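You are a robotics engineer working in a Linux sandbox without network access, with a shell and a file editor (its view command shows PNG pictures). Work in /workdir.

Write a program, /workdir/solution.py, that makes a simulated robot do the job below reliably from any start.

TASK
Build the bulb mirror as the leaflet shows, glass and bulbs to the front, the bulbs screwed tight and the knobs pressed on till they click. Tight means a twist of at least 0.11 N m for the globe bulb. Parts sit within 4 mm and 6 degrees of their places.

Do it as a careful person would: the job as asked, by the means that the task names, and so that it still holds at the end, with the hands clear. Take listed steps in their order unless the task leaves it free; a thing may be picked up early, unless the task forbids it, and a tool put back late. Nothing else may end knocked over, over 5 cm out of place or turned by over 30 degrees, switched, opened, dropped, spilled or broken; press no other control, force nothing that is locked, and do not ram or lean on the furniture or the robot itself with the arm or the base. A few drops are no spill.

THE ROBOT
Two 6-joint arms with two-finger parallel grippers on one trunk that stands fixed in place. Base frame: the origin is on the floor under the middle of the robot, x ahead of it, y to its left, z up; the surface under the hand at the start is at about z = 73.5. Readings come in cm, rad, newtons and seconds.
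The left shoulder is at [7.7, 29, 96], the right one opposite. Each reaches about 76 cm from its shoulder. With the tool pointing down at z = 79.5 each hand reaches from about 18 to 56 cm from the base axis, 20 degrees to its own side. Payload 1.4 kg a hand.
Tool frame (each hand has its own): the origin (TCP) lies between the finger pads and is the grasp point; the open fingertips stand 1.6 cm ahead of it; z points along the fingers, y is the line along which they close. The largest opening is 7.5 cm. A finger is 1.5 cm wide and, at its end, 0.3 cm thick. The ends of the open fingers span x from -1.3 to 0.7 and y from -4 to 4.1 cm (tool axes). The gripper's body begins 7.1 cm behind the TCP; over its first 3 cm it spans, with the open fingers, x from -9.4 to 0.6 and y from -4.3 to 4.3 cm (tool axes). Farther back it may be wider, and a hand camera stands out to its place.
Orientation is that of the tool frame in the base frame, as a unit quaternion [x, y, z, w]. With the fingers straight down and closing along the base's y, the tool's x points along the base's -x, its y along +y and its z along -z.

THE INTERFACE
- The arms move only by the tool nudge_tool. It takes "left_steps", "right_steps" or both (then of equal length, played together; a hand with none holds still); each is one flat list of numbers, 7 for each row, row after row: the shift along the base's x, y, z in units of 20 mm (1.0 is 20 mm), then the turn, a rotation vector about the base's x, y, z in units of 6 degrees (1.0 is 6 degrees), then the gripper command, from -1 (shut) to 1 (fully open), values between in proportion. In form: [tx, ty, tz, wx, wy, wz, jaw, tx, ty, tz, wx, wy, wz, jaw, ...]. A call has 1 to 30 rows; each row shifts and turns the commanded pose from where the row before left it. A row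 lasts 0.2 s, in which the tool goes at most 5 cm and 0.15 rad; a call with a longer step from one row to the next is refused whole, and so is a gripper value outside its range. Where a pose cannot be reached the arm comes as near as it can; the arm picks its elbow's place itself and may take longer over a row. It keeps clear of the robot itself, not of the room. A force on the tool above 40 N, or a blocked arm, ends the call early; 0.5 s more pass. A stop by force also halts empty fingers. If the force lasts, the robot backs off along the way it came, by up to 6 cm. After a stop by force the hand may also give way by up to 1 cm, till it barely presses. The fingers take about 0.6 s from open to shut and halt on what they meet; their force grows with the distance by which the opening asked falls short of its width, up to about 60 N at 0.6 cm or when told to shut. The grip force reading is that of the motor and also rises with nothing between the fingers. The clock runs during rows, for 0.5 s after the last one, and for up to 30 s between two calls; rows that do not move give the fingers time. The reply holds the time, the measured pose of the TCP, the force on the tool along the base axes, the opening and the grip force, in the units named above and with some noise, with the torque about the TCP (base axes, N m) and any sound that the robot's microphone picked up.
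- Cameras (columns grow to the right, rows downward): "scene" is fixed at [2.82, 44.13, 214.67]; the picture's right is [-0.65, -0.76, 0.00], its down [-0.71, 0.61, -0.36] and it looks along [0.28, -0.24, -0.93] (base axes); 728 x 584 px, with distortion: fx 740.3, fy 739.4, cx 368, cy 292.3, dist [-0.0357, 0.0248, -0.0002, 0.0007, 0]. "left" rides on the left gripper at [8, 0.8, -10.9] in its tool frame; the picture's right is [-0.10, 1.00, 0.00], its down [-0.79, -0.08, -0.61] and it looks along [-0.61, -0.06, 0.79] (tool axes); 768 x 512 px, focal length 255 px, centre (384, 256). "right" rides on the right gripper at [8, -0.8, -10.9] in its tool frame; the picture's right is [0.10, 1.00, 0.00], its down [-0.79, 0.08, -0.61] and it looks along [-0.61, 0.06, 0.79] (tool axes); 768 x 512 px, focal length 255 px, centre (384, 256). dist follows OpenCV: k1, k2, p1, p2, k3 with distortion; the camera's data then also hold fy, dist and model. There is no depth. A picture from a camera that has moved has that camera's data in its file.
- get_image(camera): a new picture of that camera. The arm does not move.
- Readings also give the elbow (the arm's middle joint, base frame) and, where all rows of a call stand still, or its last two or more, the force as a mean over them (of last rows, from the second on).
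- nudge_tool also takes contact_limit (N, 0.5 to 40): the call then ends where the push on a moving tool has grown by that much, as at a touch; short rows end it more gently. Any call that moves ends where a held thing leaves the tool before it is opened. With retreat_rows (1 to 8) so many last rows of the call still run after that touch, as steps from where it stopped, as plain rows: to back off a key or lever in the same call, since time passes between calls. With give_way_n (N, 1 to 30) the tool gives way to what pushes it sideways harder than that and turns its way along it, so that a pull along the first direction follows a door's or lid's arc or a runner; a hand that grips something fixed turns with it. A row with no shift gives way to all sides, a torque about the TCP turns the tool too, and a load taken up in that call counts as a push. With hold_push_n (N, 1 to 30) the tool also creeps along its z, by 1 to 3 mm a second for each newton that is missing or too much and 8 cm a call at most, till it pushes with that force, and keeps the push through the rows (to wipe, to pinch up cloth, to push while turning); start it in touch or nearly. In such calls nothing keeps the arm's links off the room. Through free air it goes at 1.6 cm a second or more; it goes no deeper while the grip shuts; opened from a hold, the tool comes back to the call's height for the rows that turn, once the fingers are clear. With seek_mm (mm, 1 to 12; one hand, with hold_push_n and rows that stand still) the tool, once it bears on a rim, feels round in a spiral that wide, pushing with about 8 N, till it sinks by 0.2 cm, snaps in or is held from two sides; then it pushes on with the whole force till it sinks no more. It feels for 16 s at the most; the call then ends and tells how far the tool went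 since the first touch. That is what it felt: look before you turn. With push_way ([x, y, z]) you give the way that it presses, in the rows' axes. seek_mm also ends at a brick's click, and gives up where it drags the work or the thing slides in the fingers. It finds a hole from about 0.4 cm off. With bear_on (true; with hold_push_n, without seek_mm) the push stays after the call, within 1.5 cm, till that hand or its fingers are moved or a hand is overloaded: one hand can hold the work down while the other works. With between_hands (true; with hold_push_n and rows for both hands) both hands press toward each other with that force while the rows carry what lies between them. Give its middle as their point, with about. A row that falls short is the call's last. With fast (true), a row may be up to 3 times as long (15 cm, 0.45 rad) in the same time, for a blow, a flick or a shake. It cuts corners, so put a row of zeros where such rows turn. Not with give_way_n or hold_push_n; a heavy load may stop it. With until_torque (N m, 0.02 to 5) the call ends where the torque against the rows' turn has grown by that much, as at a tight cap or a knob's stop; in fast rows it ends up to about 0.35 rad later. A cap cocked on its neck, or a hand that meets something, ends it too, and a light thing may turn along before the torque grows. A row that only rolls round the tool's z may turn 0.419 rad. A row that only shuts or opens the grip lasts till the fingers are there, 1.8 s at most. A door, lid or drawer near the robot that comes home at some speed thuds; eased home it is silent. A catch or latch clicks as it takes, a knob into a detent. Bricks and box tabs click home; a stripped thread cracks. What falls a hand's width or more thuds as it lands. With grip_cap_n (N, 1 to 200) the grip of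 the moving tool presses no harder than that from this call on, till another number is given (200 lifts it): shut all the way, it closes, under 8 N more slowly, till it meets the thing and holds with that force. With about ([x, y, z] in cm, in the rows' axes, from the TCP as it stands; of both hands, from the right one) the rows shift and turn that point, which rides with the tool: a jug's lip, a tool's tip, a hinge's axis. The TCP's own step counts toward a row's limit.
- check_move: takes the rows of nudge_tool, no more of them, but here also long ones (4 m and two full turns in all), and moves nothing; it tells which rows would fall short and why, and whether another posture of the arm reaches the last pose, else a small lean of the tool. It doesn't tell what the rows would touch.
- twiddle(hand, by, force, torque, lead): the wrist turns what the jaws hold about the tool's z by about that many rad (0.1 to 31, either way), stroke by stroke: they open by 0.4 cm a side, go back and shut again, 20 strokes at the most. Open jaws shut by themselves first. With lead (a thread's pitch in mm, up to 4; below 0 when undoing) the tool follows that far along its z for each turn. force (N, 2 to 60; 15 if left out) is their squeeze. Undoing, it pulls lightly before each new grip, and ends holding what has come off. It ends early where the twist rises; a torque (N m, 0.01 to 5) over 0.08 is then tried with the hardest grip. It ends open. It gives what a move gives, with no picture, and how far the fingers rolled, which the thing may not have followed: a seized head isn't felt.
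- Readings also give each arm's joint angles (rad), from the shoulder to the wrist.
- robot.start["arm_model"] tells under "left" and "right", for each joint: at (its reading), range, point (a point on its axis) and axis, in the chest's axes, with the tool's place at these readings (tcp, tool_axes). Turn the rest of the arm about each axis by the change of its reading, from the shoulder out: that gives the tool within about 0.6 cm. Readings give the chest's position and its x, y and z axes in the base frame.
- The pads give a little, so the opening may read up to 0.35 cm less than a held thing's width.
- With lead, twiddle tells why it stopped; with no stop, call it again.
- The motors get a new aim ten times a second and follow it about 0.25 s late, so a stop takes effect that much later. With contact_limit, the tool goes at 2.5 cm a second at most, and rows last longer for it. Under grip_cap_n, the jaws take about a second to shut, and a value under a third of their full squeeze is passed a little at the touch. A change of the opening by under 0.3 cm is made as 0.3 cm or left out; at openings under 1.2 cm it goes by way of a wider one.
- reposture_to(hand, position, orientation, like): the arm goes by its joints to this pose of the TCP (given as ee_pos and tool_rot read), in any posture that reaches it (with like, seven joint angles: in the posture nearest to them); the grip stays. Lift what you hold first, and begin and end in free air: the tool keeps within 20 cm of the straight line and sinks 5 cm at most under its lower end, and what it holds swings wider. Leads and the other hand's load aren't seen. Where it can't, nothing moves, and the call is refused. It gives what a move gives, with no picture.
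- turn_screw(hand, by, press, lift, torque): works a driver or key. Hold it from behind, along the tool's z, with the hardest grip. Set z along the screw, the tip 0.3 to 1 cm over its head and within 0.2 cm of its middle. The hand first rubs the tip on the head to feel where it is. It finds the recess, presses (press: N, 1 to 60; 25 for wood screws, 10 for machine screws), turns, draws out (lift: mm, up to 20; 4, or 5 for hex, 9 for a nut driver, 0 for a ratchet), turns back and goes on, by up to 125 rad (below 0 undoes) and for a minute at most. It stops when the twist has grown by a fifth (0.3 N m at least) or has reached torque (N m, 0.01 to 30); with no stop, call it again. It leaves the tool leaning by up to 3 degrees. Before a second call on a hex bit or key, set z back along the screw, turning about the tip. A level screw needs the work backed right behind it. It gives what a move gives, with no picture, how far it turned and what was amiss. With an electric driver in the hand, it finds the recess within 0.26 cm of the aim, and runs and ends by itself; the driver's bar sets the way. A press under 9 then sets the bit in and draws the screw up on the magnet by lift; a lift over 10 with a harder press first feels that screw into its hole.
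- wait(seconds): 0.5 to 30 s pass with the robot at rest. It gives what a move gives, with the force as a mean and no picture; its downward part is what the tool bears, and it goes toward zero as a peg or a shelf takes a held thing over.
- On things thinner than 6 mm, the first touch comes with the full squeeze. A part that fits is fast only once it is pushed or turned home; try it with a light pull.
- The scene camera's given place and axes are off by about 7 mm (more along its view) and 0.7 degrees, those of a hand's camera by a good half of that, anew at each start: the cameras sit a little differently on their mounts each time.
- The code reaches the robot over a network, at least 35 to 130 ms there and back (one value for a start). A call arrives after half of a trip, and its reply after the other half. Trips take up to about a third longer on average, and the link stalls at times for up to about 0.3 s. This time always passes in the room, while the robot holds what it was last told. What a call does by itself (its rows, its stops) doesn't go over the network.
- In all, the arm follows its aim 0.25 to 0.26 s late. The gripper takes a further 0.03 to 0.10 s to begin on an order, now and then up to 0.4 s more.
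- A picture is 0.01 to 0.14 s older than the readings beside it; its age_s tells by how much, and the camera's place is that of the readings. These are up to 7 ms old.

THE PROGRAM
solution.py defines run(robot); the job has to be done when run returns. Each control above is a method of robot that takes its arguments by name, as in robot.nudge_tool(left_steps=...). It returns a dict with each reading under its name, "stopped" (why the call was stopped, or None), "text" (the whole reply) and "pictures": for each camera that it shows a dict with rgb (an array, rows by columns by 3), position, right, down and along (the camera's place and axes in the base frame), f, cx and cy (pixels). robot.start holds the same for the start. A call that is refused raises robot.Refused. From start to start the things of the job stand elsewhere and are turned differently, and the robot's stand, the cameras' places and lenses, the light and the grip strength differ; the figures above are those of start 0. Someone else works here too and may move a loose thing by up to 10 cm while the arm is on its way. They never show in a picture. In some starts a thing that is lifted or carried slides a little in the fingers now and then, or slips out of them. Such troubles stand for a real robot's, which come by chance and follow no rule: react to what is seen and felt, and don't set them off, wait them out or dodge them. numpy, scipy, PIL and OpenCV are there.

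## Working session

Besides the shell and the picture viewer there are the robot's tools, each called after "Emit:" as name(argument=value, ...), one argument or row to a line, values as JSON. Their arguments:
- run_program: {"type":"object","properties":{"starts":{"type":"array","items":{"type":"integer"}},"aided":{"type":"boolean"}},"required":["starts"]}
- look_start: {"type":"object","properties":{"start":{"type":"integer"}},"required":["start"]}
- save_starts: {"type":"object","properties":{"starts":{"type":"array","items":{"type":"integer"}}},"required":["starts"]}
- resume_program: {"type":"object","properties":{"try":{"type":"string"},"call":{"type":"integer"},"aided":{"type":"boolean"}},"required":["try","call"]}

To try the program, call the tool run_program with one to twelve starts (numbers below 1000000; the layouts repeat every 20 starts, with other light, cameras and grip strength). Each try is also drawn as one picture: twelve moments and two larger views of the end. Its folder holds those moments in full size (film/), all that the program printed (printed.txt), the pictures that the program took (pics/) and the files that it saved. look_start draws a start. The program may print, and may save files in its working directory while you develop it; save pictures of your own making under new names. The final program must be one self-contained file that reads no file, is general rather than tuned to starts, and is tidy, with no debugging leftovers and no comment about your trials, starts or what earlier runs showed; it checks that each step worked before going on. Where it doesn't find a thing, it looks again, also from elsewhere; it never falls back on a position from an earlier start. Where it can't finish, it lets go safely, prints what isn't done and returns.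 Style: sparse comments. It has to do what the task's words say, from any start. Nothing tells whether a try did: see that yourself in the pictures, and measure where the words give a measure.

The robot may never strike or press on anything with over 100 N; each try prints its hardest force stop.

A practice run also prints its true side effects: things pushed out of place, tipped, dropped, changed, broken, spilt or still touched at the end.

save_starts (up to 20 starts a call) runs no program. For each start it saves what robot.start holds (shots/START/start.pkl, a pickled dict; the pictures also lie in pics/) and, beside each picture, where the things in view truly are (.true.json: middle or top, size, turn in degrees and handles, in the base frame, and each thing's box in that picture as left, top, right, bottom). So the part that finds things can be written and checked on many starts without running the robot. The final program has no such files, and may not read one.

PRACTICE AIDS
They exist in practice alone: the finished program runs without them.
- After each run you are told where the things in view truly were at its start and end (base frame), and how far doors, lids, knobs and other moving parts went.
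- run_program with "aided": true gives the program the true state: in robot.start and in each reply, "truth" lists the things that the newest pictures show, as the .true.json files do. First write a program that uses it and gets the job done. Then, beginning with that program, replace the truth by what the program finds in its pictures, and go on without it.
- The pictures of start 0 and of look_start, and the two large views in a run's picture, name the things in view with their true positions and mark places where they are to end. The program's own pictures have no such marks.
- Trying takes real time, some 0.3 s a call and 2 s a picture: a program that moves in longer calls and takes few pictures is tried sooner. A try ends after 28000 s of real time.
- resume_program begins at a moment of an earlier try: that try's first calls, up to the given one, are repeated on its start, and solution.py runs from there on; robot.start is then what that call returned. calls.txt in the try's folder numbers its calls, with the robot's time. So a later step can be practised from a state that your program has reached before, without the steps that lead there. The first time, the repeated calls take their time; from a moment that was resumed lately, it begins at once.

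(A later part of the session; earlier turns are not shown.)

Emit:
run_program(
  starts=[60,62,63,64,65,66,67,69,70,72,73,76],
)

```text
start 60: the program ran to its end; ended at 2129 s after 1037 calls; force stops 0; side effects: none; picture: runs/028_start60/film.png
truly, at the start (base frame, cm): mirror base middle [46.1, 18.8, 75.5], turned -171.0 degrees; mirror post middle [47.1, 51.2, 76.0], turned -91.0 degrees; mirror post middle [49.9, 42.7, 76.0], turned -91.0 degrees; mirror top rail middle [49.5, 58.3, 76.0], turned -1.0 degrees; gold finial middle [38.4, 33.4, 75.1], turned 14.0 degrees; gold finial middle [34.2, 40.7, 75.5], turned 17.0 degrees; mirror pane middle [57.4, -16.3, 82.1], turned -97.0 degrees; globe bulb middle [41.4, -7.0, 77.3], turned -97.0 degrees; globe bulb middle [40.5, -14.4, 77.3], turned -97.0 degrees; globe bulb middle [39.7, -21.7, 77.3], turned -97.0 degrees; globe bulb middle [48.8, -7.9, 77.3], turned -97.0 degrees; globe bulb middle [48.0, -15.2, 77.3], turned -97.0 degrees; globe bulb middle [47.1, -22.6, 77.3], turned -97.0 degrees; control knob middle [34.5, -9.6, 74.8], turned -97.0 degrees; control knob middle [33.6, -17.6, 74.8], turned -97.0 degrees; folded shorts middle [44.4, -69.5, 75.9], turned -89.0 degrees
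truly, at the end (base frame, cm): mirror base middle [48.2, 18.3, 75.5], turned -61.0 degrees; mirror post middle [44.5, 28.2, 85.8], turned -61.0 degrees; mirror post middle [54.7, 9.9, 85.8], turned -61.0 degrees; mirror top rail middle [49.6, 19.1, 94.3], turned -61.0 degrees; gold finial middle [45.1, 28.6, 97.7], turned -48.0 degrees; gold finial middle [55.3, 10.2, 97.7], turned 20.0 degrees; mirror pane middle [50.5, 19.5, 84.4], turned -61.0 degrees; globe bulb middle [40.9, 26.3, 88.7], turned 119.0 degrees; globe bulb middle [51.2, 7.9, 81.1], turned 119.0 degrees; globe bulb middle [40.9, 26.3, 81.1], turned 119.0 degrees; globe bulb middle [48.0, 13.6, 94.3], turned 119.0 degrees; globe bulb middle [44.1, 20.6, 94.3], turned 119.0 degrees; globe bulb middle [51.2, 7.9, 88.7], turned 119.0 degrees; control knob middle [47.5, 13.4, 77.5], turned 51.0 degrees; control knob middle [43.7, 20.2, 77.5], turned 17.0 degrees; frame parts tray middle [47.3, 51.0, 74.3], turned -90.0 degrees
TROUBLE 99 Lost('the base is not where it was') line_up < fit < fill < <lambda>
TROUBLE 124 Lost('the base is not where it was') line_up < fit < fill < <lambda>
The mirror is built.
TIME 3364 275

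start 62: the program ran to its end; ended at 2063 s after 1106 calls; force stops 0; side effects: none; picture: runs/028_start62/film.png
truly, at the start (base frame, cm): mirror base middle [42.3, 5.6, 75.5], turned -8.0 degrees; mirror post middle [42.4, 40.5, 76.0], turned -87.0 degrees; mirror post middle [42.9, 32.8, 76.0], turned -87.0 degrees; mirror top rail middle [41.3, 48.3, 76.0], turned 3.0 degrees; gold finial middle [26.3, 43.8, 75.5], turned -87.0 degrees; gold finial middle [26.4, 23.6, 75.1], turned -113.0 degrees; mirror pane middle [51.8, -24.5, 82.1], turned -90.0 degrees; globe bulb middle [34.8, -17.1, 77.3], turned -90.0 degrees; globe bulb middle [34.8, -24.5, 77.3], turned -90.0 degrees; globe bulb middle [34.8, -31.9, 77.3], turned -90.0 degrees; globe bulb middle [42.3, -17.1, 77.3], turned -90.0 degrees; globe bulb middle [42.3, -24.5, 77.3], turned -90.0 degrees; globe bulb middle [42.3, -31.9, 77.3], turned -90.0 degrees; control knob middle [28.3, -20.5, 74.8], turned -90.0 degrees; control knob middle [28.3, -28.5, 74.8], turned -90.0 degrees; bulb tray middle [40.3, -24.5, 74.8], turned -90.0 degrees
truly, at the end (base frame, cm): mirror base middle [51.3, 4.6, 75.5], turned -80.0 degrees; mirror post middle [50.9, 15.2, 85.8], turned -80.0 degrees; mirror post middle [54.7, -5.5, 85.8], turned -80.0 degrees; mirror top rail middle [52.8, 4.8, 94.3], turned -79.0 degrees; gold finial middle [51.5, 15.3, 97.7], turned -64.0 degrees; gold finial middle [55.4, -5.3, 97.7], turned 176.0 degrees; mirror pane middle [53.9, 4.9, 84.4], turned -79.0 degrees; globe bulb middle [46.9, 14.4, 88.7], turned 100.0 degrees; globe bulb middle [50.8, -6.2, 81.1], turned 100.0 degrees; globe bulb middle [46.9, 14.4, 81.1], turned 100.0 degrees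; globe bulb middle [49.6, 0.2, 94.3], turned 101.0 degrees; globe bulb middle [48.1, 8.0, 94.3], turned 101.0 degrees; globe bulb middle [50.8, -6.2, 88.7], turned 100.0 degrees; control knob middle [47.6, 7.9, 77.5], turned 40.0 degrees; control knob middle [49.0, 0.2, 77.5], turned -20.0 degrees; frame parts tray middle [39.5, 40.7, 74.3], turned -87.0 degrees
TROUBLE 247 Failed('the post does not go in') fit < fill < <lambda>
The mirror is built.
TIME 3174 228

start 63: the program ran to its end; ended at 2084 s after 1063 calls; force stops 0; side effects: none; picture: runs/028_start63/film.png
truly, at the start (base frame, cm): mirror base middle [34.5, 0.7, 75.5], turned -122.0 degrees; mirror post middle [34.8, 37.4, 76.0], turned 97.0 degrees; mirror post middle [37.6, 28.6, 76.0], turned -92.0 degrees; mirror top rail middle [37.5, 44.2, 76.0], turned -2.0 degrees; gold finial middle [28.5, 19.5, 75.1], turned 168.0 degrees; gold finial middle [40.7, 19.4, 75.1], turned 154.0 degrees; mirror pane middle [47.5, -31.1, 82.1], turned -91.0 degrees; globe bulb middle [30.7, -23.3, 77.3], turned -91.0 degrees; globe bulb middle [30.6, -30.7, 77.3], turned -91.0 degrees; globe bulb middle [30.4, -38.1, 77.3], turned -91.0 degrees; globe bulb middle [38.2, -23.4, 77.3], turned -91.0 degrees; globe bulb middle [38.1, -30.8, 77.3], turned -91.0 degrees; globe bulb middle [37.9, -38.2, 77.3], turned -91.0 degrees; control knob middle [23.5, -28.2, 74.8], turned 92.0 degrees; control knob middle [23.7, -32.6, 74.8], turned 80.0 degrees; bulb tray middle [36.1, -30.8, 74.8], turned -91.0 degrees
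truly, at the end (base frame, cm): mirror base middle [48.1, 5.1, 75.5], turned -89.0 degrees; mirror post middle [49.9, -5.4, 85.8], turned -89.0 degrees; mirror post middle [49.4, 15.6, 85.8], turned -89.0 degrees; mirror top rail middle [49.7, 5.0, 94.3], turned -88.0 degrees; gold finial middle [50.6, -5.4, 97.7], turned 89.0 degrees; gold finial middle [50.0, 15.6, 97.7], turned -7.0 degrees; mirror pane middle [50.7, 5.0, 84.4], turned -88.0 degrees; globe bulb middle [45.3, 15.5, 88.7], turned 91.0 degrees; globe bulb middle [45.9, -5.5, 81.1], turned 91.0 degrees; globe bulb middle [45.3, 15.5, 81.1], turned -89.0 degrees; globe bulb middle [45.7, 0.9, 94.3], turned 92.0 degrees; globe bulb middle [45.5, 8.9, 94.3], turned 92.0 degrees; globe bulb middle [45.9, -5.5, 88.7], turned 91.0 degrees; control knob middle [45.0, 8.9, 77.5], turned -161.0 degrees; control knob middle [45.2, 1.1, 77.5], turned -175.0 degrees; frame parts tray middle [35.1, 36.7, 74.3], turned -92.0 degrees
TROUBLE 236 Lost('the base is not where it was') shove < relocate < fill < <lambda>
TROUBLE 349 Failed('the rail does not go in') fit < fill < <lambda>
The mirror is built.
TIME 3180 203

start 64: the program ran to its end; ended at 1813 s after 931 calls; force stops 2, the hardest at 40 N; side effects: none; picture: runs/028_start64/film.png
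truly, at the start (base frame, cm): mirror base middle [35.4, 15.3, 75.5], turned 176.0 degrees; mirror post middle [38.5, 41.1, 76.0], turned -84.0 degrees; mirror post middle [40.3, 35.1, 76.0], turned -87.0 degrees; mirror top rail middle [37.0, 48.9, 76.0], turned 6.0 degrees; gold finial middle [22.2, 43.7, 75.5], turned -84.0 degrees; gold finial middle [22.3, 39.4, 75.5], turned 95.0 degrees; mirror pane middle [47.1, -24.9, 82.1], turned -89.0 degrees; globe bulb middle [29.9, -17.8, 77.3], turned -89.0 degrees; globe bulb middle [30.1, -25.2, 77.3], turned -89.0 degrees; globe bulb middle [30.2, -32.6, 77.3], turned -89.0 degrees; globe bulb middle [37.4, -17.7, 77.3], turned -89.0 degrees; globe bulb middle [37.6, -25.1, 77.3], turned -89.0 degrees; globe bulb middle [37.7, -32.5, 77.3], turned -89.0 degrees; control knob middle [23.5, -21.3, 74.8], turned -89.0 degrees; control knob middle [25.1, -27.4, 74.8], turned -36.0 degrees; bulb tray middle [35.6, -25.1, 74.8], turned -89.0 degrees
truly, at the end (base frame, cm): mirror base middle [48.1, 3.9, 75.5], turned -88.0 degrees; mirror post middle [49.1, 14.5, 85.9], turned -88.0 degrees; mirror post middle [49.7, -6.5, 85.9], turned -88.0 degrees; mirror top rail middle [49.2, 4.0, 94.3], turned -89.0 degrees; gold finial middle [50.0, -6.5, 97.8], turned 144.0 degrees; gold finial middle [49.5, 14.5, 97.8], turned -58.0 degrees; mirror pane middle [50.4, 4.0, 84.5], turned -88.0 degrees; globe bulb middle [45.5, -6.6, 88.6], turned -89.0 degrees; globe bulb middle [45.0, 14.4, 88.6], turned 92.0 degrees; globe bulb middle [45.1, 14.4, 81.0], turned 93.0 degrees; globe bulb middle [45.7, -6.6, 81.0], turned 90.0 degrees; globe bulb middle [45.2, -0.1, 94.2], turned 91.0 degrees; globe bulb middle [45.0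, 7.9, 94.2], turned 92.0 degrees; control knob middle [44.9, 7.7, 77.5], turned 47.0 degrees; control knob middle [45.2, -0.1, 77.5], turned 160.0 degrees; frame parts tray middle [35.6, 41.1, 74.3], turned -84.0 degrees
TROUBLE 929 Lost('the pane is not where it was') inspect
The mirror is built.
TIME 2819 158

start 65: the program ran to its end; ended at 1649 s after 838 calls; force stops 0; side effects: none; picture: runs/028_start65/film.png
truly, at the start (base frame, cm): mirror base middle [37.8, -1.6, 75.5], turned -94.0 degrees; mirror post middle [39.0, 27.7, 76.0], turned -90.0 degrees; mirror post middle [39.0, 20.0, 76.0], turned -90.0 degrees; mirror top rail middle [38.4, 35.6, 76.0], turned 0.0 degrees; gold finial middle [22.4, 33.5, 75.5], turned -46.0 degrees; gold finial middle [24.6, 17.8, 75.5], turned 25.0 degrees; mirror pane middle [47.6, -34.0, 82.1], turned -91.0 degrees; globe bulb middle [30.7, -26.2, 77.3], turned -91.0 degrees; globe bulb middle [30.6, -33.6, 77.3], turned -91.0 degrees; globe bulb middle [30.4, -41.0, 77.3], turned -91.0 degrees; globe bulb middle [38.2, -26.4, 77.3], turned -91.0 degrees; globe bulb middle [38.1, -33.8, 77.3], turned -91.0 degrees; globe bulb middle [37.9, -41.2, 77.3], turned -91.0 degrees; control knob middle [24.1, -29.5, 74.8], turned -91.0 degrees; control knob middle [24.1, -36.6, 74.8], turned -131.0 degrees; frame parts tray middle [36.2, 28.0, 74.3], turned -90.0 degrees
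truly, at the end (base frame, cm): mirror base middle [46.1, -4.5, 75.5], turned -102.0 degrees; mirror post middle [45.5, -15.1, 85.8], turned -102.0 degrees; mirror post middle [49.8, 5.5, 85.8], turned -102.0 degrees; mirror top rail middle [47.7, -4.8, 94.3], turned 78.0 degrees; gold finial middle [50.5, 5.3, 97.7], turned 48.0 degrees; gold finial middle [46.2, -15.2, 97.7], turned -13.0 degrees; mirror pane middle [48.6, -5.1, 84.4], turned -102.0 degrees; globe bulb middle [46.2, 38.6, 75.5], turned -23.0 degrees; globe bulb middle [41.5, -14.3, 81.1], turned 78.0 degrees; globe bulb middle [45.4, 6.5, 81.1], turned -102.0 degrees; globe bulb middle [38.2, -26.4, 77.3], turned -91.0 degrees; globe bulb middle [38.3, -32.5, 76.7], turned 32.0 degrees; globe bulb middle [45.9, 6.4, 88.7], turned 78.0 degrees; control knob middle [44.0, 0.0, 77.5], turned 16.0 degrees; control knob middle [42.4, -7.7, 77.5], turned -56.0 degrees; bulb tray middle [36.1, -33.7, 74.8], turned -91.0 degrees
TROUBLE 485 Blocked("a move lies out of the right arm's reach") trace < screw_in < insert < fit < fill < <lambda>
TROUBLE 506 Blocked('the right arm found no way') go < travel < line_up < fit < fill < <lambda>
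TROUBLE 523 Blocked('the right arm found no way') go < travel < line_up < fit < fill < <lambda>
TROUBLE 532 Blocked('the right arm found no way') go < travel < line_up < fit < fill < <lambda>
TROUBLE 548 Blocked('the right arm found no way') go < travel < line_up < fit < fill < <lambda>
TROUBLE 557 Blocked('the right arm found no way') go < travel < line_up < fit < fill < <lambda>
TROUBLE 566 Blocked('the right arm found no way') go < travel < line_up < fit < fill < <lambda>
TROUBLE 695 Lost('the bulb is not where it was') clasp < screw_in < insert < fit < fill < <lambda>
TROUBLE 728 Failed('the bulb cannot be found') recover
Stopped: dev: too many troubles.
Not done: a bulb is not fitted; a bulb is not fitted; a bulb is not fitted; a bulb is not fitted.
TIME 2280 183

start 66: the program ran to its end; ended at 422 s after 237 calls; force stops 1, the hardest at 44 N; side effects: none; picture: runs/028_start66/film.png
truly, at the start (base frame, cm): mirror base middle [52.6, -3.0, 75.5], turned -169.0 degrees; mirror post middle [52.3, 29.5, 76.0], turned -95.0 degrees; mirror post middle [51.6, 21.8, 76.0], turned -95.0 degrees; mirror top rail middle [52.3, 37.4, 76.0], turned -5.0 degrees; gold finial middle [37.3, 29.6, 75.5], turned 129.0 degrees; gold finial middle [38.4, 13.1, 75.1], turned 157.0 degrees; mirror pane middle [61.8, -34.5, 82.1], turned -90.0 degrees; globe bulb middle [44.8, -27.1, 77.3], turned -90.0 degrees; globe bulb middle [44.8, -34.5, 77.3], turned -90.0 degrees; globe bulb middle [44.8, -41.9, 77.3], turned -90.0 degrees; globe bulb middle [52.3, -27.1, 77.3], turned -90.0 degrees; globe bulb middle [52.3, -34.5, 77.3], turned -90.0 degrees; globe bulb middle [52.3, -41.9, 77.3], turned -90.0 degrees; control knob middle [38.4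, -32.2, 74.8], turned 82.0 degrees; control knob middle [38.3, -38.5, 74.8], turned -90.0 degrees; bulb tray middle [50.3, -34.5, 74.8], turned -90.0 degrees
truly, at the end (base frame, cm): mirror base middle [58.7, -0.7, 75.5], turned -107.0 degrees; mirror post middle [57.1, -11.3, 85.8], turned -107.0 degrees; mirror post middle [63.3, 8.9, 85.8], turned -108.0 degrees; mirror top rail middle [52.4, 36.4, 76.0], turned -8.0 degrees; gold finial middle [37.0, 29.2, 75.5], turned 126.0 degrees; gold finial middle [38.4, 13.1, 75.1], turned 157.0 degrees; mirror pane middle [61.8, -34.5, 82.1], turned -90.0 degrees; globe bulb middle [44.8, -27.1, 77.3], turned -90.0 degrees; globe bulb middle [44.8, -34.5, 77.3], turned -90.0 degrees; globe bulb middle [44.8, -41.9, 77.3], turned -90.0 degrees; globe bulb middle [52.3, -27.1, 77.3], turned -90.0 degrees; globe bulb middle [52.3, -34.5, 77.3], turned -90.0 degrees; globe bulb middle [52.3, -41.9, 77.3], turned -90.0 degrees; control knob middle [38.4, -32.2, 74.8], turned 82.0 degrees; control knob middle [38.3, -38.5, 74.8], turned -90.0 degrees; bulb tray middle [50.3, -34.5, 74.8], turned -90.0 degrees
TROUBLE 218 NoPlan('there is no place for the mirror from which a pane can be fitted') choose_stand < relocate < fill < <lambda>
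TROUBLE 219 NoPlan('there is no place for the mirror from which a pane can be fitted') choose_stand < relocate < fill < <lambda>
TROUBLE 219 NoPlan('there is no place for the mirror from which a pane can be fitted') choose_stand < relocate < fill < <lambda>
TROUBLE 219 NoPlan('there is no place for the mirror from which a pane can be fitted') choose_stand < relocate < fill < <lambda>
TROUBLE 219 NoPlan('there is no place for the mirror from which a pane can be fitted') choose_stand < relocate < fill < <lambda>
TROUBLE 219 NoPlan('there is no place for the mirror from which a pane can be fitted') choose_stand < relocate < fill < <lambda>
TROUBLE 219 NoPlan('there is no place for the mirror from which a pane can be fitted') choose_stand < relocate < fill < <lambda>
Not done: a pane is not fitted; a rail is not fitted; a finial is not fitted; a finial is not fitted; a knob is not fitted; a knob is not fitted; a bulb is not fitted; a 
TIME 542 54

start 67: the program ran to its end; ended at 766 s after 463 calls; force stops 1, the hardest at 44 N; side effects: lamp base is still touched; picture: runs/028_start67/film.png
truly, at the start (base frame, cm): mirror base middle [51.6, 9.4, 75.5], turned 176.0 degrees; mirror post middle [53.8, 45.6, 76.0], turned -88.0 degrees; mirror post middle [54.1, 37.9, 76.0], turned -88.0 degrees; mirror top rail middle [52.9, 53.4, 76.0], turned 2.0 degrees; gold finial middle [37.9, 49.4, 75.5], turned -88.0 degrees; gold finial middle [53.7, 29.1, 75.1], turned -156.0 degrees; mirror pane middle [62.1, -18.5, 82.1], turned -92.0 degrees; globe bulb middle [45.4, -10.5, 77.3], turned -92.0 degrees; globe bulb middle [45.1, -17.9, 77.3], turned -92.0 degrees; globe bulb middle [44.9, -25.3, 77.3], turned -92.0 degrees; globe bulb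 middle [52.9, -10.8, 77.3], turned -92.0 degrees; globe bulb middle [52.6, -18.2, 77.3], turned -92.0 degrees; globe bulb middle [52.4, -25.5, 77.3], turned -92.0 degrees; control knob middle [38.8, -13.7, 74.8], turned -92.0 degrees; control knob middle [38.5, -21.7, 74.8], turned -92.0 degrees; frame parts tray middle [51.0, 45.8, 74.3], turned -88.0 degrees
truly, at the end (base frame, cm): mirror base middle [38.1, 13.1, 75.5], turned -130.0 degrees; mirror post middle [46.0, 20.1, 85.8], turned -130.0 degrees; mirror post middle [32.6, 4.1, 85.8], turned -130.0 degrees; mirror top rail middle [42.7, 53.0, 76.0], turned 2.0 degrees; gold finial middle [27.6, 49.0, 75.5], turned -88.0 degrees; gold finial middle [49.8, 36.8, 75.5], turned 159.0 degrees; mirror pane middle [40.1, 11.4, 84.4], turned -130.0 degrees; globe bulb middle [45.3, -10.8, 77.3], turned -92.0 degrees; globe bulb middle [45.0, -18.2, 77.3], turned -92.0 degrees; control knob middle [38.4, -22.0, 74.8], turned -92.0 degrees; bulb tray middle [50.5, -18.4, 74.8], turned -92.0 degrees; frame parts tray middle [40.7, 45.4, 74.3], turned -88.0 degrees; mirror leaflet middle [81.8, 3.0, 86.8], turned -100.0 degrees
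TROUBLE 237 Failed('the post does not go in') fit < fill < <lambda>
TROUBLE 312 Failed('the post does not go in') fit < fill < <lambda>
TROUBLE 460 Blocked("a move lies out of the right arm's reach") trace < shove < relocate < fill < <lambda>
Stopped: a move lies out of the right arm's reach.
TROUBLE 463 Blocked('the right arm found no way') go < park < make_way < drag < move_tray < <lambda>
Stopped: a move lies out of the right arm's reach.
Not done: a rail is not fitted; a finial is not fitted; a finial is not fitted; a knob is not fitted; a knob is not fitted; a bulb is not fitted; a bulb is not fitted; a 
TIME 1036 110

start 69: the program ran to its end; ended at 1888 s after 948 calls; force stops 0; side effects: none; picture: runs/028_start69/film.png
truly, at the start (base frame, cm): mirror base middle [46.5, 12.1, 75.5], turned -76.0 degrees; mirror post middle [48.5, 44.8, 76.0], turned -82.0 degrees; mirror post middle [49.5, 37.1, 76.0], turned -82.0 degrees; mirror top rail middle [46.8, 52.5, 76.0], turned 8.0 degrees; gold finial middle [33.6, 43.5, 75.5], turned 29.0 degrees; gold finial middle [33.6, 36.1, 75.5], turned -21.0 degrees; mirror pane middle [56.1, -18.5, 82.1], turned -90.0 degrees; globe bulb middle [39.1, -11.2, 77.3], turned -90.0 degrees; globe bulb middle [39.1, -18.6, 77.3], turned -90.0 degrees; globe bulb middle [39.2, -26.0, 77.3], turned -90.0 degrees; globe bulb middle [46.6, -11.2, 77.3], turned -90.0 degrees; globe bulb middle [46.6, -18.6, 77.3], turned -90.0 degrees; globe bulb middle [46.7, -26.0, 77.3], turned -90.0 degrees; control knob middle [32.6, -14.7, 74.8], turned -90.0 degrees; control knob middle [32.6, -22.7, 74.8], turned -90.0 degrees; folded shorts middle [44.4, -74.5, 75.9], turned -89.0 degrees
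truly, at the end (base frame, cm): mirror base middle [51.7, 15.6, 75.5], turned -62.0 degrees; mirror post middle [48.2, 25.6, 85.8], turned -62.0 degrees; mirror post middle [58.0, 7.0, 85.8], turned -62.0 degrees; mirror top rail middle [53.1, 16.3, 94.3], turned -62.0 degrees; gold finial middle [58.6, 7.4, 97.7], turned -2.0 degrees; gold finial middle [48.8, 25.9, 97.7], turned -60.0 degrees; mirror pane middle [54.1, 16.8, 84.4], turned -62.0 degrees; globe bulb middle [44.6, 23.7, 88.7], turned 118.0 degrees; globe bulb middle [54.5, 5.1, 81.1], turned 118.0 degrees; globe bulb middle [44.6, 23.7, 81.1], turned 118.0 degrees; globe bulb middle [51.4, 10.9, 94.3], turned 118.0 degrees; globe bulb middle [47.7, 18.0, 94.3], turned 118.0 degrees; globe bulb middle [54.4, 5.1, 88.7], turned 118.0 degrees; control knob middle [50.9, 10.8, 77.5], turned 43.0 degrees; control knob middle [47.3, 17.7, 77.5], turned 28.0 degrees; frame parts tray middle [45.8, 44.9, 74.3], turned -81.0 degrees
TROUBLE 59 Lost('the base is not where it was') line_up < fit < fill < <lambda>
The mirror is built.
TIME 2946 201

start 70: the program ran to its end; ended at 1165 s after 630 calls; force stops 0; side effects: none; picture: runs/028_start70/film.png
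truly, at the start (base frame, cm): mirror base middle [36.3, -2.8, 75.5], turned 156.0 degrees; mirror post middle [37.4, 31.8, 76.0], turned -90.0 degrees; mirror post middle [41.5, 25.7, 76.2], turned -95.0 degrees; mirror top rail middle [36.7, 39.7, 76.0], turned 0.0 degrees; gold finial middle [22.9, 23.0, 75.5], turned 100.0 degrees; gold finial middle [21.5, 37.5, 75.5], turned 6.0 degrees; mirror pane middle [46.3, -29.0, 82.1], turned -90.0 degrees; globe bulb middle [29.4, -21.5, 77.3], turned -90.0 degrees; globe bulb middle [29.3, -28.9, 77.3], turned -90.0 degrees; globe bulb middle [29.3, -36.3, 77.3], turned -90.0 degrees; globe bulb middle [36.9, -21.6, 77.3], turned -90.0 degrees; globe bulb middle [36.8, -29.0, 77.3], turned -90.0 degrees; globe bulb middle [36.8, -36.4, 77.3], turned -90.0 degrees; control knob middle [21.7, -26.2, 74.8], turned 105.0 degrees; control knob middle [22.8, -32.9, 74.8], turned -90.0 degrees; bulb tray middle [34.8, -29.0, 74.8], turned -90.0 degrees
truly, at the end (base frame, cm): mirror base middle [30.6, -2.5, 79.5], turned -11.0 degrees; mirror post middle [21.1, 12.6, 76.0], turned -8.0 degrees; mirror post middle [41.7, 9.1, 76.0], turned -8.0 degrees; mirror top rail middle [32.7, 19.9, 76.1], turned -7.0 degrees; gold finial middle [46.7, 18.3, 74.9], turned -83.0 degrees; gold finial middle [47.0, 23.0, 74.9], turned 23.0 degrees; mirror pane middle [44.4, 8.0, 73.7], turned -66.0 degrees; globe bulb middle [29.4, -21.5, 77.3], turned -90.0 degrees; globe bulb middle [29.3, -28.8, 77.3], turned -119.0 degrees; globe bulb middle [20.4, 7.8, 80.4], turned 125.0 degrees; globe bulb middle [36.9, -21.6, 77.3], turned -90.0 degrees; globe bulb middle [36.8, -29.0, 77.3], turned -90.0 degrees; globe bulb middle [36.8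, -36.4, 77.3], turned -90.0 degrees; control knob middle [27.1, 0.1, 82.5], turned 169.0 degrees; control knob middle [34.8, -1.4, 82.5], turned -11.0 degrees; frame parts tray middle [36.1, 34.5, 74.3], turned -96.0 degrees
TROUBLE 86 Lost('the post is not where it was') close_in < seize < pick < fetch < fill < <lambda>
TROUBLE 521 Blocked("a move lies out of the right arm's reach") trace < swing < screw_in < insert < fit < fill < <lambda>
TROUBLE 538 Lost('the bulb has slipped from the fingers') send < follow < go < park < make_way < travel < show < fit < fill < <lambda>
TROUBLE 563 Failed('the bulb cannot be found') recover
TROUBLE 587 Lost('the base is not where it was') line_up < fit < fill < <lambda>
Stopped: the base cannot be found.
Not done: a bulb is not fitted; a bulb is not fitted; a bulb is not fitted; a bulb is not fitted; a bulb is not fitted; a bulb is not fitted.
TIME 1739 165

start 72: the program ran to its end; ended at 571 s after 290 calls; force stops 0; side effects: none; picture: runs/028_start72/film.png
truly, at the start (base frame, cm): mirror base middle [41.7, 4.9, 75.5], turned 154.0 degrees; mirror post middle [44.6, 39.7, 76.0], turned -87.0 degrees; mirror post middle [45.0, 32.0, 76.0], turned -87.0 degrees; mirror top rail middle [43.4, 47.6, 76.0], turned 3.0 degrees; gold finial middle [28.5, 43.1, 75.5], turned -87.0 degrees; gold finial middle [28.1, 38.7, 75.5], turned 44.0 degrees; mirror pane middle [51.8, -24.5, 82.1], turned -90.0 degrees; globe bulb middle [34.8, -17.1, 77.3], turned -90.0 degrees; globe bulb middle [34.8, -24.5, 77.3], turned -90.0 degrees; globe bulb middle [34.8, -31.9, 77.3], turned -90.0 degrees; globe bulb middle [42.3, -17.1, 77.3], turned -90.0 degrees; globe bulb middle [42.3, -24.5, 77.3], turned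 -90.0 degrees; globe bulb middle [42.3, -31.9, 77.3], turned -90.0 degrees; control knob middle [28.3, -20.5, 74.8], turned -90.0 degrees; control knob middle [26.3, -26.6, 74.8], turned -138.0 degrees; bulb tray middle [40.3, -24.5, 74.8], turned -90.0 degrees
truly, at the end (base frame, cm): mirror base middle [52.0, 4.9, 75.5], turned -80.0 degrees; mirror post middle [55.4, -5.2, 85.8], turned -80.0 degrees; mirror post middle [51.6, 15.5, 85.8], turned -80.0 degrees; mirror top rail middle [48.1, 44.4, 76.7], turned -15.0 degrees; gold finial middle [28.5, 43.1, 75.5], turned -87.0 degrees; gold finial middle [28.1, 38.7, 75.5], turned 44.0 degrees; mirror pane middle [54.5, 5.4, 84.4], turned -80.0 degrees; globe bulb middle [34.8, -17.1, 77.3], turned -90.0 degrees; globe bulb middle [34.8, -24.5, 77.3], turned -90.0 degrees; globe bulb middle [34.8, -31.9, 77.3], turned -90.0 degrees; globe bulb middle [42.3, -17.1, 77.3], turned -90.0 degrees; globe bulb middle [42.3, -24.5, 77.3], turned -90.0 degrees; globe bulb middle [42.3, -31.9, 77.3], turned -90.0 degrees; control knob middle [28.3, -20.5, 74.8], turned -90.0 degrees; control knob middle [26.3, -26.6, 74.8], turned -138.0 degrees; frame parts tray middle [41.7, 39.9, 74.3], turned -87.0 degrees
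TROUBLE 48 Lost('the base is not where it was') close_in < drag < relocate < fill < <lambda>
TROUBLE 239 Lost('the rail has slipped from the fingers') send < follow < go < travel < line_up < fit < fill < <lambda>
TROUBLE 264 Failed('the rail cannot be found') recover
TROUBLE 288 Missing('a rail is missing') fill < <lambda>
Not done: a rail is not fitted; a finial is not fitted; a finial is not fitted; a knob is not fitted; a knob is not fitted; a bulb is not fitted; a bulb is not fitted; a 
TIME 699 81

start 73: the program ran to its end; ended at 2141 s after 1108 calls; force stops 0; side effects: none; picture: runs/028_start73/film.png
truly, at the start (base frame, cm): mirror base middle [41.9, -4.5, 75.5], turned 30.0 degrees; mirror post middle [42.3, 32.9, 76.0], turned -86.0 degrees; mirror post middle [42.8, 25.2, 76.0], turned -86.0 degrees; mirror top rail middle [41.1, 40.8, 76.0], turned 4.0 degrees; gold finial middle [26.5, 21.8, 75.5], turned -60.0 degrees; gold finial middle [29.8, 14.0, 75.1], turned 85.0 degrees; mirror pane middle [51.8, -34.5, 82.1], turned -90.0 degrees; globe bulb middle [34.8, -27.1, 77.3], turned -90.0 degrees; globe bulb middle [34.8, -34.5, 77.3], turned -90.0 degrees; globe bulb middle [34.8, -41.9, 77.3], turned -90.0 degrees; globe bulb middle [42.3, -27.1, 77.3], turned -90.0 degrees; globe bulb middle [42.3, -34.5, 77.3], turned -90.0 degrees; globe bulb middle [42.3, -41.9, 77.3], turned -90.0 degrees; control knob middle [28.3, -30.5, 74.8], turned -90.0 degrees; control knob middle [26.6, -37.9, 74.8], turned 75.0 degrees; frame parts tray middle [39.4, 33.0, 74.3], turned -86.0 degrees
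truly, at the end (base frame, cm): mirror base middle [47.3, -1.5, 75.5], turned -102.0 degrees; mirror post middle [46.6, -12.0, 85.8], turned -103.0 degrees; mirror post middle [51.1, 8.5, 85.8], turned -102.0 degrees; mirror top rail middle [48.9, -1.8, 94.3], turned -102.0 degrees; gold finial middle [51.7, 8.3, 97.7], turned -27.0 degrees; gold finial middle [47.3, -12.2, 97.7], turned 54.0 degrees; mirror pane middle [49.8, -2.0, 84.4], turned -102.0 degrees; globe bulb middle [47.1, 9.4, 88.7], turned 78.0 degrees; globe bulb middle [42.6, -11.1, 81.1], turned 77.0 degrees; globe bulb middle [47.1, 9.4, 81.1], turned -102.0 degrees; globe bulb middle [44.1, -4.9, 94.3], turned 78.0 degrees; globe bulb middle [45.8, 3.0, 94.3], turned 78.0 degrees; globe bulb middle [42.6, -11.1, 88.7], turned 77.0 degrees; control knob middle [45.2, 3.0, 77.5], turned -57.0 degrees; control knob middle [43.5, -4.6, 77.5], turned -116.0 degrees; bulb tray middle [40.4, -34.5, 74.8], turned -90.0 degrees
TROUBLE 213 Failed('the post does not go in') fit < fill < <lambda>
The mirror is built.
TIME 3275 182

start 76: the program ran to its end; ended at 2026 s after 1024 calls; force stops 0; side effects: none; picture: runs/028_start76/film.png
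truly, at the start (base frame, cm): mirror base middle [35.2, 1.6, 75.5], turned -109.0 degrees; mirror post middle [37.8, 34.9, 76.0], turned -86.0 degrees; mirror post middle [38.3, 27.2, 76.0], turned -86.0 degrees; mirror top rail middle [36.6, 42.8, 76.0], turned 4.0 degrees; gold finial middle [21.7, 38.2, 75.5], turned -86.0 degrees; gold finial middle [22.3, 22.8, 75.5], turned 23.0 degrees; mirror pane middle [46.0, -30.6, 82.1], turned -89.0 degrees; globe bulb middle [28.9, -23.5, 77.3], turned -89.0 degrees; globe bulb middle [29.0, -30.9, 77.3], turned -89.0 degrees; globe bulb middle [29.2, -38.3, 77.3], turned -89.0 degrees; globe bulb middle [36.4, -23.4, 77.3], turned -89.0 degrees; globe bulb middle [36.5, -30.8, 77.3], turned -89.0 degrees; globe bulb middle [36.7, -38.2, 77.3], turned -89.0 degrees; control knob middle [22.4, -27.1, 74.8], turned -89.0 degrees; control knob middle [21.5, -33.6, 74.8], turned 130.0 degrees; bulb tray middle [34.5, -30.8, 74.8], turned -89.0 degrees
truly, at the end (base frame, cm): mirror base middle [47.9, 5.2, 75.5], turned -93.0 degrees; mirror post middle [49.9, 15.6, 85.8], turned -93.0 degrees; mirror post middle [49.0, -5.4, 85.8], turned -93.0 degrees; mirror top rail middle [49.5, 5.1, 94.3], turned -92.0 degrees; gold finial middle [50.6, 15.6, 97.7], turned 117.0 degrees; gold finial middle [49.7, -5.4, 97.7], turned -123.0 degrees; mirror pane middle [50.5, 5.0, 84.4], turned -92.0 degrees; globe bulb middle [45.8, 15.8, 88.7], turned 87.0 degrees; globe bulb middle [44.9, -5.2, 81.1], turned 87.0 degrees; globe bulb middle [45.8, 15.8, 81.1], turned 87.0 degrees; globe bulb middle [45.2, 1.3, 94.3], turned 88.0 degrees; globe bulb middle [45.6, 9.3, 94.3], turned 88.0 degrees; globe bulb middle [44.9,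 -5.2, 88.7], turned 87.0 degrees; control knob middle [44.7, 1.5, 77.5], turned -45.0 degrees; control knob middle [45.0, 9.3, 77.5], turned -21.0 degrees; frame parts tray middle [34.9, 35.0, 74.3], turned -86.0 degrees
The mirror is built.
TIME 3191 176
```

```bash
cd /workdir; awk '/SEAT 0/,/SEAT 2/' runs/028_start62/log.txt | grep -v "look\|checkp" | cut -c1-150 | grep -n "^press\|^near\|SEAT\|TROUB\|left\|seen" | sed -n 1,60p
```

```text
1:SEAT 0 post left
3:seen 91 d [-0.04 -0.24  3.28] [ 0.2 -0.4  0.1] sd [0.7 0.4 0.4] F [-0.24 -0.51  0.4 ] gap 3.55
4:near 95 d [ 0.13 -0.15  2.46] [-0.  -0.7  0.3] sd [0.5 0.5 0.4] F [-0.56 -0.83 -0.5 ] gap 3.55
5:near 96 d [-0.16 -0.06  2.44] [0.1 0.  0.1] sd [0.6 0.5 0.4] F [-1.41 -1.13 -0.79] gap 3.55
6:near 97 d [0.06 0.08 2.57] [ 0.1 -0.   0. ] sd [0.6 0.5 0.4] F [-1.06 -1.22 -0.7 ] gap 3.55
7:near 98 d [-0.02  0.07  2.5 ] [0.1 0.  0.1] sd [0.6 0.5 0.5] F [-0.18 -1.01  0.3 ] gap 3.55
8:press 99 d [-0.15 -0.07  2.2 ] [-0.1  0.2  0.1] sd [0.7 0.6 0.5] F [ 0.1  -0.92 -0.8 ] gap 3.55 -1.1
9:press 100 d [-0.28  0.03  1.95] [-0.   0.9  0.1] sd [0.7 0.6 0.5] F [-2.23 -5.12  3.81] gap 3.55 3.5
10:press 101 d [-0.22  0.37  1.91] [1.2 0.6 0.7] sd [0.8 0.6 0.6] F [-1.25 -6.68  8.41] gap 3.55 8.1
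11:pressed 103 d [-0.25  0.07  2.08] [-0.1  0.6  0.8] sd [1.3 0.5 0.4] F [ 0.35 -2.21  2.  ] gap 3.55
12:seen 111 d [0.01 0.12 3.55] [ 1.  -0.4  0.3] sd [0.5 0.3 0.2] F [ 0.54 -0.02 -0.9 ] gap 3.55
13:near 115 d [-0.08 -0.3   2.48] [-0.3  0.5 -0.1] sd [0.9 0.5 0.3] F [-0.19 -0.07 -0.6 ] gap 3.55
14:near 116 d [-0.09 -0.13  2.32] [-0.1  0.3 -0. ] sd [1.  0.5 0.4] F [-0.9  -1.06 -0.4 ] gap 3.55
15:near 117 d [0.05 0.16 2.52] [ 0.2 -0.   0.1] sd [1.  0.6 0.4] F [-0.06 -0.13 -1.7 ] gap 3.55
16:near 118 d [-0.06 -0.08  2.43] [ 0.   0.1 -0.2] sd [1.  0.6 0.5] F [ 1.65  1.63 -2.4 ] gap 3.55
17:press 119 d [0.05 0.02 2.13] [ 0.2 -0.1 -0.3] sd [1.  0.6 0.5] F [-0.9  -1.06 -1.6 ] gap 3.55 0.8
18:press 120 d [0.16 0.21 2.04] [ 0.2 -0.1 -0.1] sd [1.1 0.6 0.5] F [-1.13 -0.71  0.  ] gap 3.55 2.4
19:press 121 d [0.28 0.3  2.07] [ 0.7 -0.4 -0.1] sd [1.1 0.6 0.6] F [-0.17 -1.01  1.6 ] gap 3.55 4.0
20:pressed 123 d [0.15 0.64 2.32] [ 1.  -0.2 -0.7] sd [1.1 0.5 0.5] F [-0.58 -1.37 -0.3 ] gap 3.55
21:seen 130 d [-0.1   0.03  3.41] [ 1.1 -0.5  0.1] sd [0.6 0.4 0.3] F [-0.41 -0.35 -0.3 ] gap 3.55
22:near 134 d [-0.04 -0.24  2.36] [-0.3  0.3 -0.1] sd [0.4 0.4 0.3] F [-0.87 -1.15 -1.  ] gap 3.55
23:near 135 d [ 0.03 -0.09  2.41] [-0.1  0.2  0.2] sd [0.5 0.4 0.3] F [-0.74 -1.84 -1.4 ] gap 3.55
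24:near 136 d [0.04 0.01 2.49] [-0.   0.2  0.2] sd [0.5 0.5 0.4] F [ 0.26 -0.44 -1.7 ] gap 3.55
25:press 137 d [0.06 0.13 2.29] [ 0.4 -0.4  0.4] sd [0.6 0.5 0.4] F [-0.41 -0.35 -0.1 ] gap 3.55 1.6
26:press 138 d [0.03 0.04 2.06] [ 0.2 -0.1  0.3] sd [0.6 0.5 0.5] F [-1.73 -3.24  1.51] gap 3.55 3.2
27:press 139 d [-0.06  0.11  2.01] [0.5 0.1 0.8] sd [0.7 0.6 0.5] F [-2.67 -7.26  7.81] gap 3.55 9.5
28:pressed 141 d [-0.14  0.16  2.19] [0.7 0.3 0.7] sd [1.3 0.5 0.5] F [-0.49 -1.96  0.7 ] gap 3.55
29:seen 148 d [-0.09  0.04  3.51] [ 0.8 -0.2 -0.2] sd [0.6 0.4 0.2] F [ 0.6  -0.22 -0.8 ] gap 3.55
30:near 152 d [-0.2  -0.24  2.34] [-0.2  0.4  0.2] sd [0.5 0.4 0.3] F [ 0.22 -0.03 -0.4 ] gap 3.55
31:near 153 d [0.15 0.   2.45] [ 0.3 -0.5  0.4] sd [0.5 0.4 0.4] F [-0.09 -0.35  0.2 ] gap 3.55
32:near 154 d [0.04 0.05 2.48] [ 0.3 -0.5  0.5] sd [0.5 0.5 0.4] F [ 1.07  0.58 -1.4 ] gap 3.55
33:press 155 d [ 0.08 -0.03  2.36] [ 0.2 -0.5  0.4] sd [0.6 0.5 0.4] F [-0.66 -0.55 -0.5 ] gap 3.55 0.9
34:press 156 d [-0.03 -0.07  1.93] [ 0.1 -0.3  0.5] sd [0.7 0.5 0.5] F [-0.91 -0.74  0.3 ] gap 3.55 1.7
35:press 157 d [-0.08 -0.07  1.54] [-0.1 -0.2  0.6] sd [0.7 0.6 0.5] F [-0.95 -2.76  0.91] gap 3.55 2.3
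36:press 158 d [-0.09 -0.05  1.07] [-0.2  0.2  0.3] sd [0.7 0.6 0.5] F [ 0.3  -1.48  0.  ] gap 3.55 1.4
37:press 159 d [-0.02  0.01  0.44] [0.  0.4 0. ] sd [0.8 0.6 0.6] F [ 0.26 -0.75  0.5 ] gap 3.55 1.9
38:press 160 d [-0.02  0.03  0.22] [0.1 0.5 0.1] sd [0.8 0.7 0.6] F [-0.88 -0.83  0.2 ] gap 3.55 1.6
39:press 161 d [-0.1   0.11  0.02] [0.5 0.8 0.1] sd [0.9 0.7 0.7] F [-0.74 -3.95  4.11] gap 3.55 5.5
40:press 162 d [0.04 0.06 0.01] [ 0.6  0.2 -0.4] sd [0.9 0.7 0.7] F [-0.31 -5.5   5.51] gap 3.55 6.9
41:press 163 d [-0.01  0.07 -0.13] [ 0.4 -0.1 -0.1] sd [0.9 0.7 0.7] F [-2.   -7.03  6.91] gap 3.55 8.3
42:pressed 165 d [0.01 0.04 0.05] [-0.1 -0.1  0.1] sd [1.4 0.5 0.4] F [ 0.04 -0.41 -0.1 ] gap 3.55
43:left 169 d [0.02 0.   0.04] [-0.2 -0.   0.3] sd [0.4 0.5 0.3] F [ 0.34  1.17 -1.4 ] gap 4.59 0.0
44:SEAT 1 post left
46:seen 184 d [-0.01 -0.15  3.4 ] [ 0.3 -0.4  0.3] sd [0.4 0.4 0.4] F [ 0.83 -0.56 -0.2 ] gap 3.55
47:near 188 d [-0.03 -0.09  2.44] [ 0.  -0.4  0.4] sd [0.3 0.5 0.4] F [ 0.49 -1.1  -0.8 ] gap 3.55
48:near 189 d [-0.07  0.06  2.54] [ 0.2 -0.4  0.5] sd [0.4 0.5 0.4] F [ 0.1  -0.28 -0.5 ] gap 3.55
49:press 190 d [-0.01  0.01  2.1 ] [-0.  -0.3  0.4] sd [0.4 0.5 0.5] F [-0.39  0.82 -0.7 ] gap 3.55 -0.2
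50:press 191 d [0.02 0.01 2.01] [ 0.1 -0.4  0.4] sd [0.5 0.6 0.5] F [-0.33 -3.29  2.9 ] gap 3.55 3.4
51:press 192 d [-0.02  0.4   1.98] [ 1.2 -0.4  0.6] sd [0.6 0.7 0.6] F [-1.23 -6.46  7.41] gap 3.55 7.9
52:pressed 194 d [0.05 0.11 2.06] [-0.7 -0.4  0.4] sd [0.6 0.5 0.6] F [-0.82 -2.83  0.1 ] gap 3.55
53:seen 201 d [ 0.05 -0.06  3.37] [ 0.5 -0.2 -0.1] sd [0.5 0.4 0.3] F [-0.12 -0.57 -0.1 ] gap 3.55
54:near 205 d [ 0.03 -0.02  2.59] [-0.   0.1 -0.3] sd [0.4 0.4 0.4] F [-0.25  0.12 -0.1 ] gap 3.55
55:press 206 d [-0.1  -0.06  2.08] [-0.2  0.  -0.4] sd [0.5 0.5 0.5] F [0.  0.  0.9] gap 3.55 1.0
56:press 207 d [-0.17  0.14  1.98] [0.5 0.3 0.3] sd [0.6 0.6 0.5] F [-0.32 -6.99  6.21] gap 3.55 6.3
57:pressed 209 d [-0.15  0.07  2.02] [0.1 0.  0.3] sd [1.  0.5 0.4] F [ 0.43 -3.98  5.  ] gap 3.55
58:seen 217 d [-0.04 -0.13  3.24] [ 0.1 -0.2  0.1] sd [0.4 0.3 0.2] F [-0.09 -0.35  0.5 ] gap 3.55
59:near 221 d [-0.03  0.03  2.53] [ 0.1 -0.2  0.3] sd [0.4 0.5 0.4] F [ 0.19 -0.25 -0.4 ] gap 3.55
60:press 222 d [-0.03 -0.06  2.13] [-0.  -0.2  0.3] sd [0.5 0.5 0.5] F [ 0.31  0.32 -0.  ] gap 3.55 0.4
61:press 223 d [0.   0.11 2.05] [ 0.5 -0.2  0.3] sd [0.5 0.6 0.5] F [ 0.03 -2.21  1.9 ] gap 3.55 2.3
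62:press 224 d [-0.04  0.27  1.98] [ 1.1 -0.2  0.4] sd [0.6 0.6 0.6] F [-0.68 -7.21  4.41] gap 3.55 4.8
```

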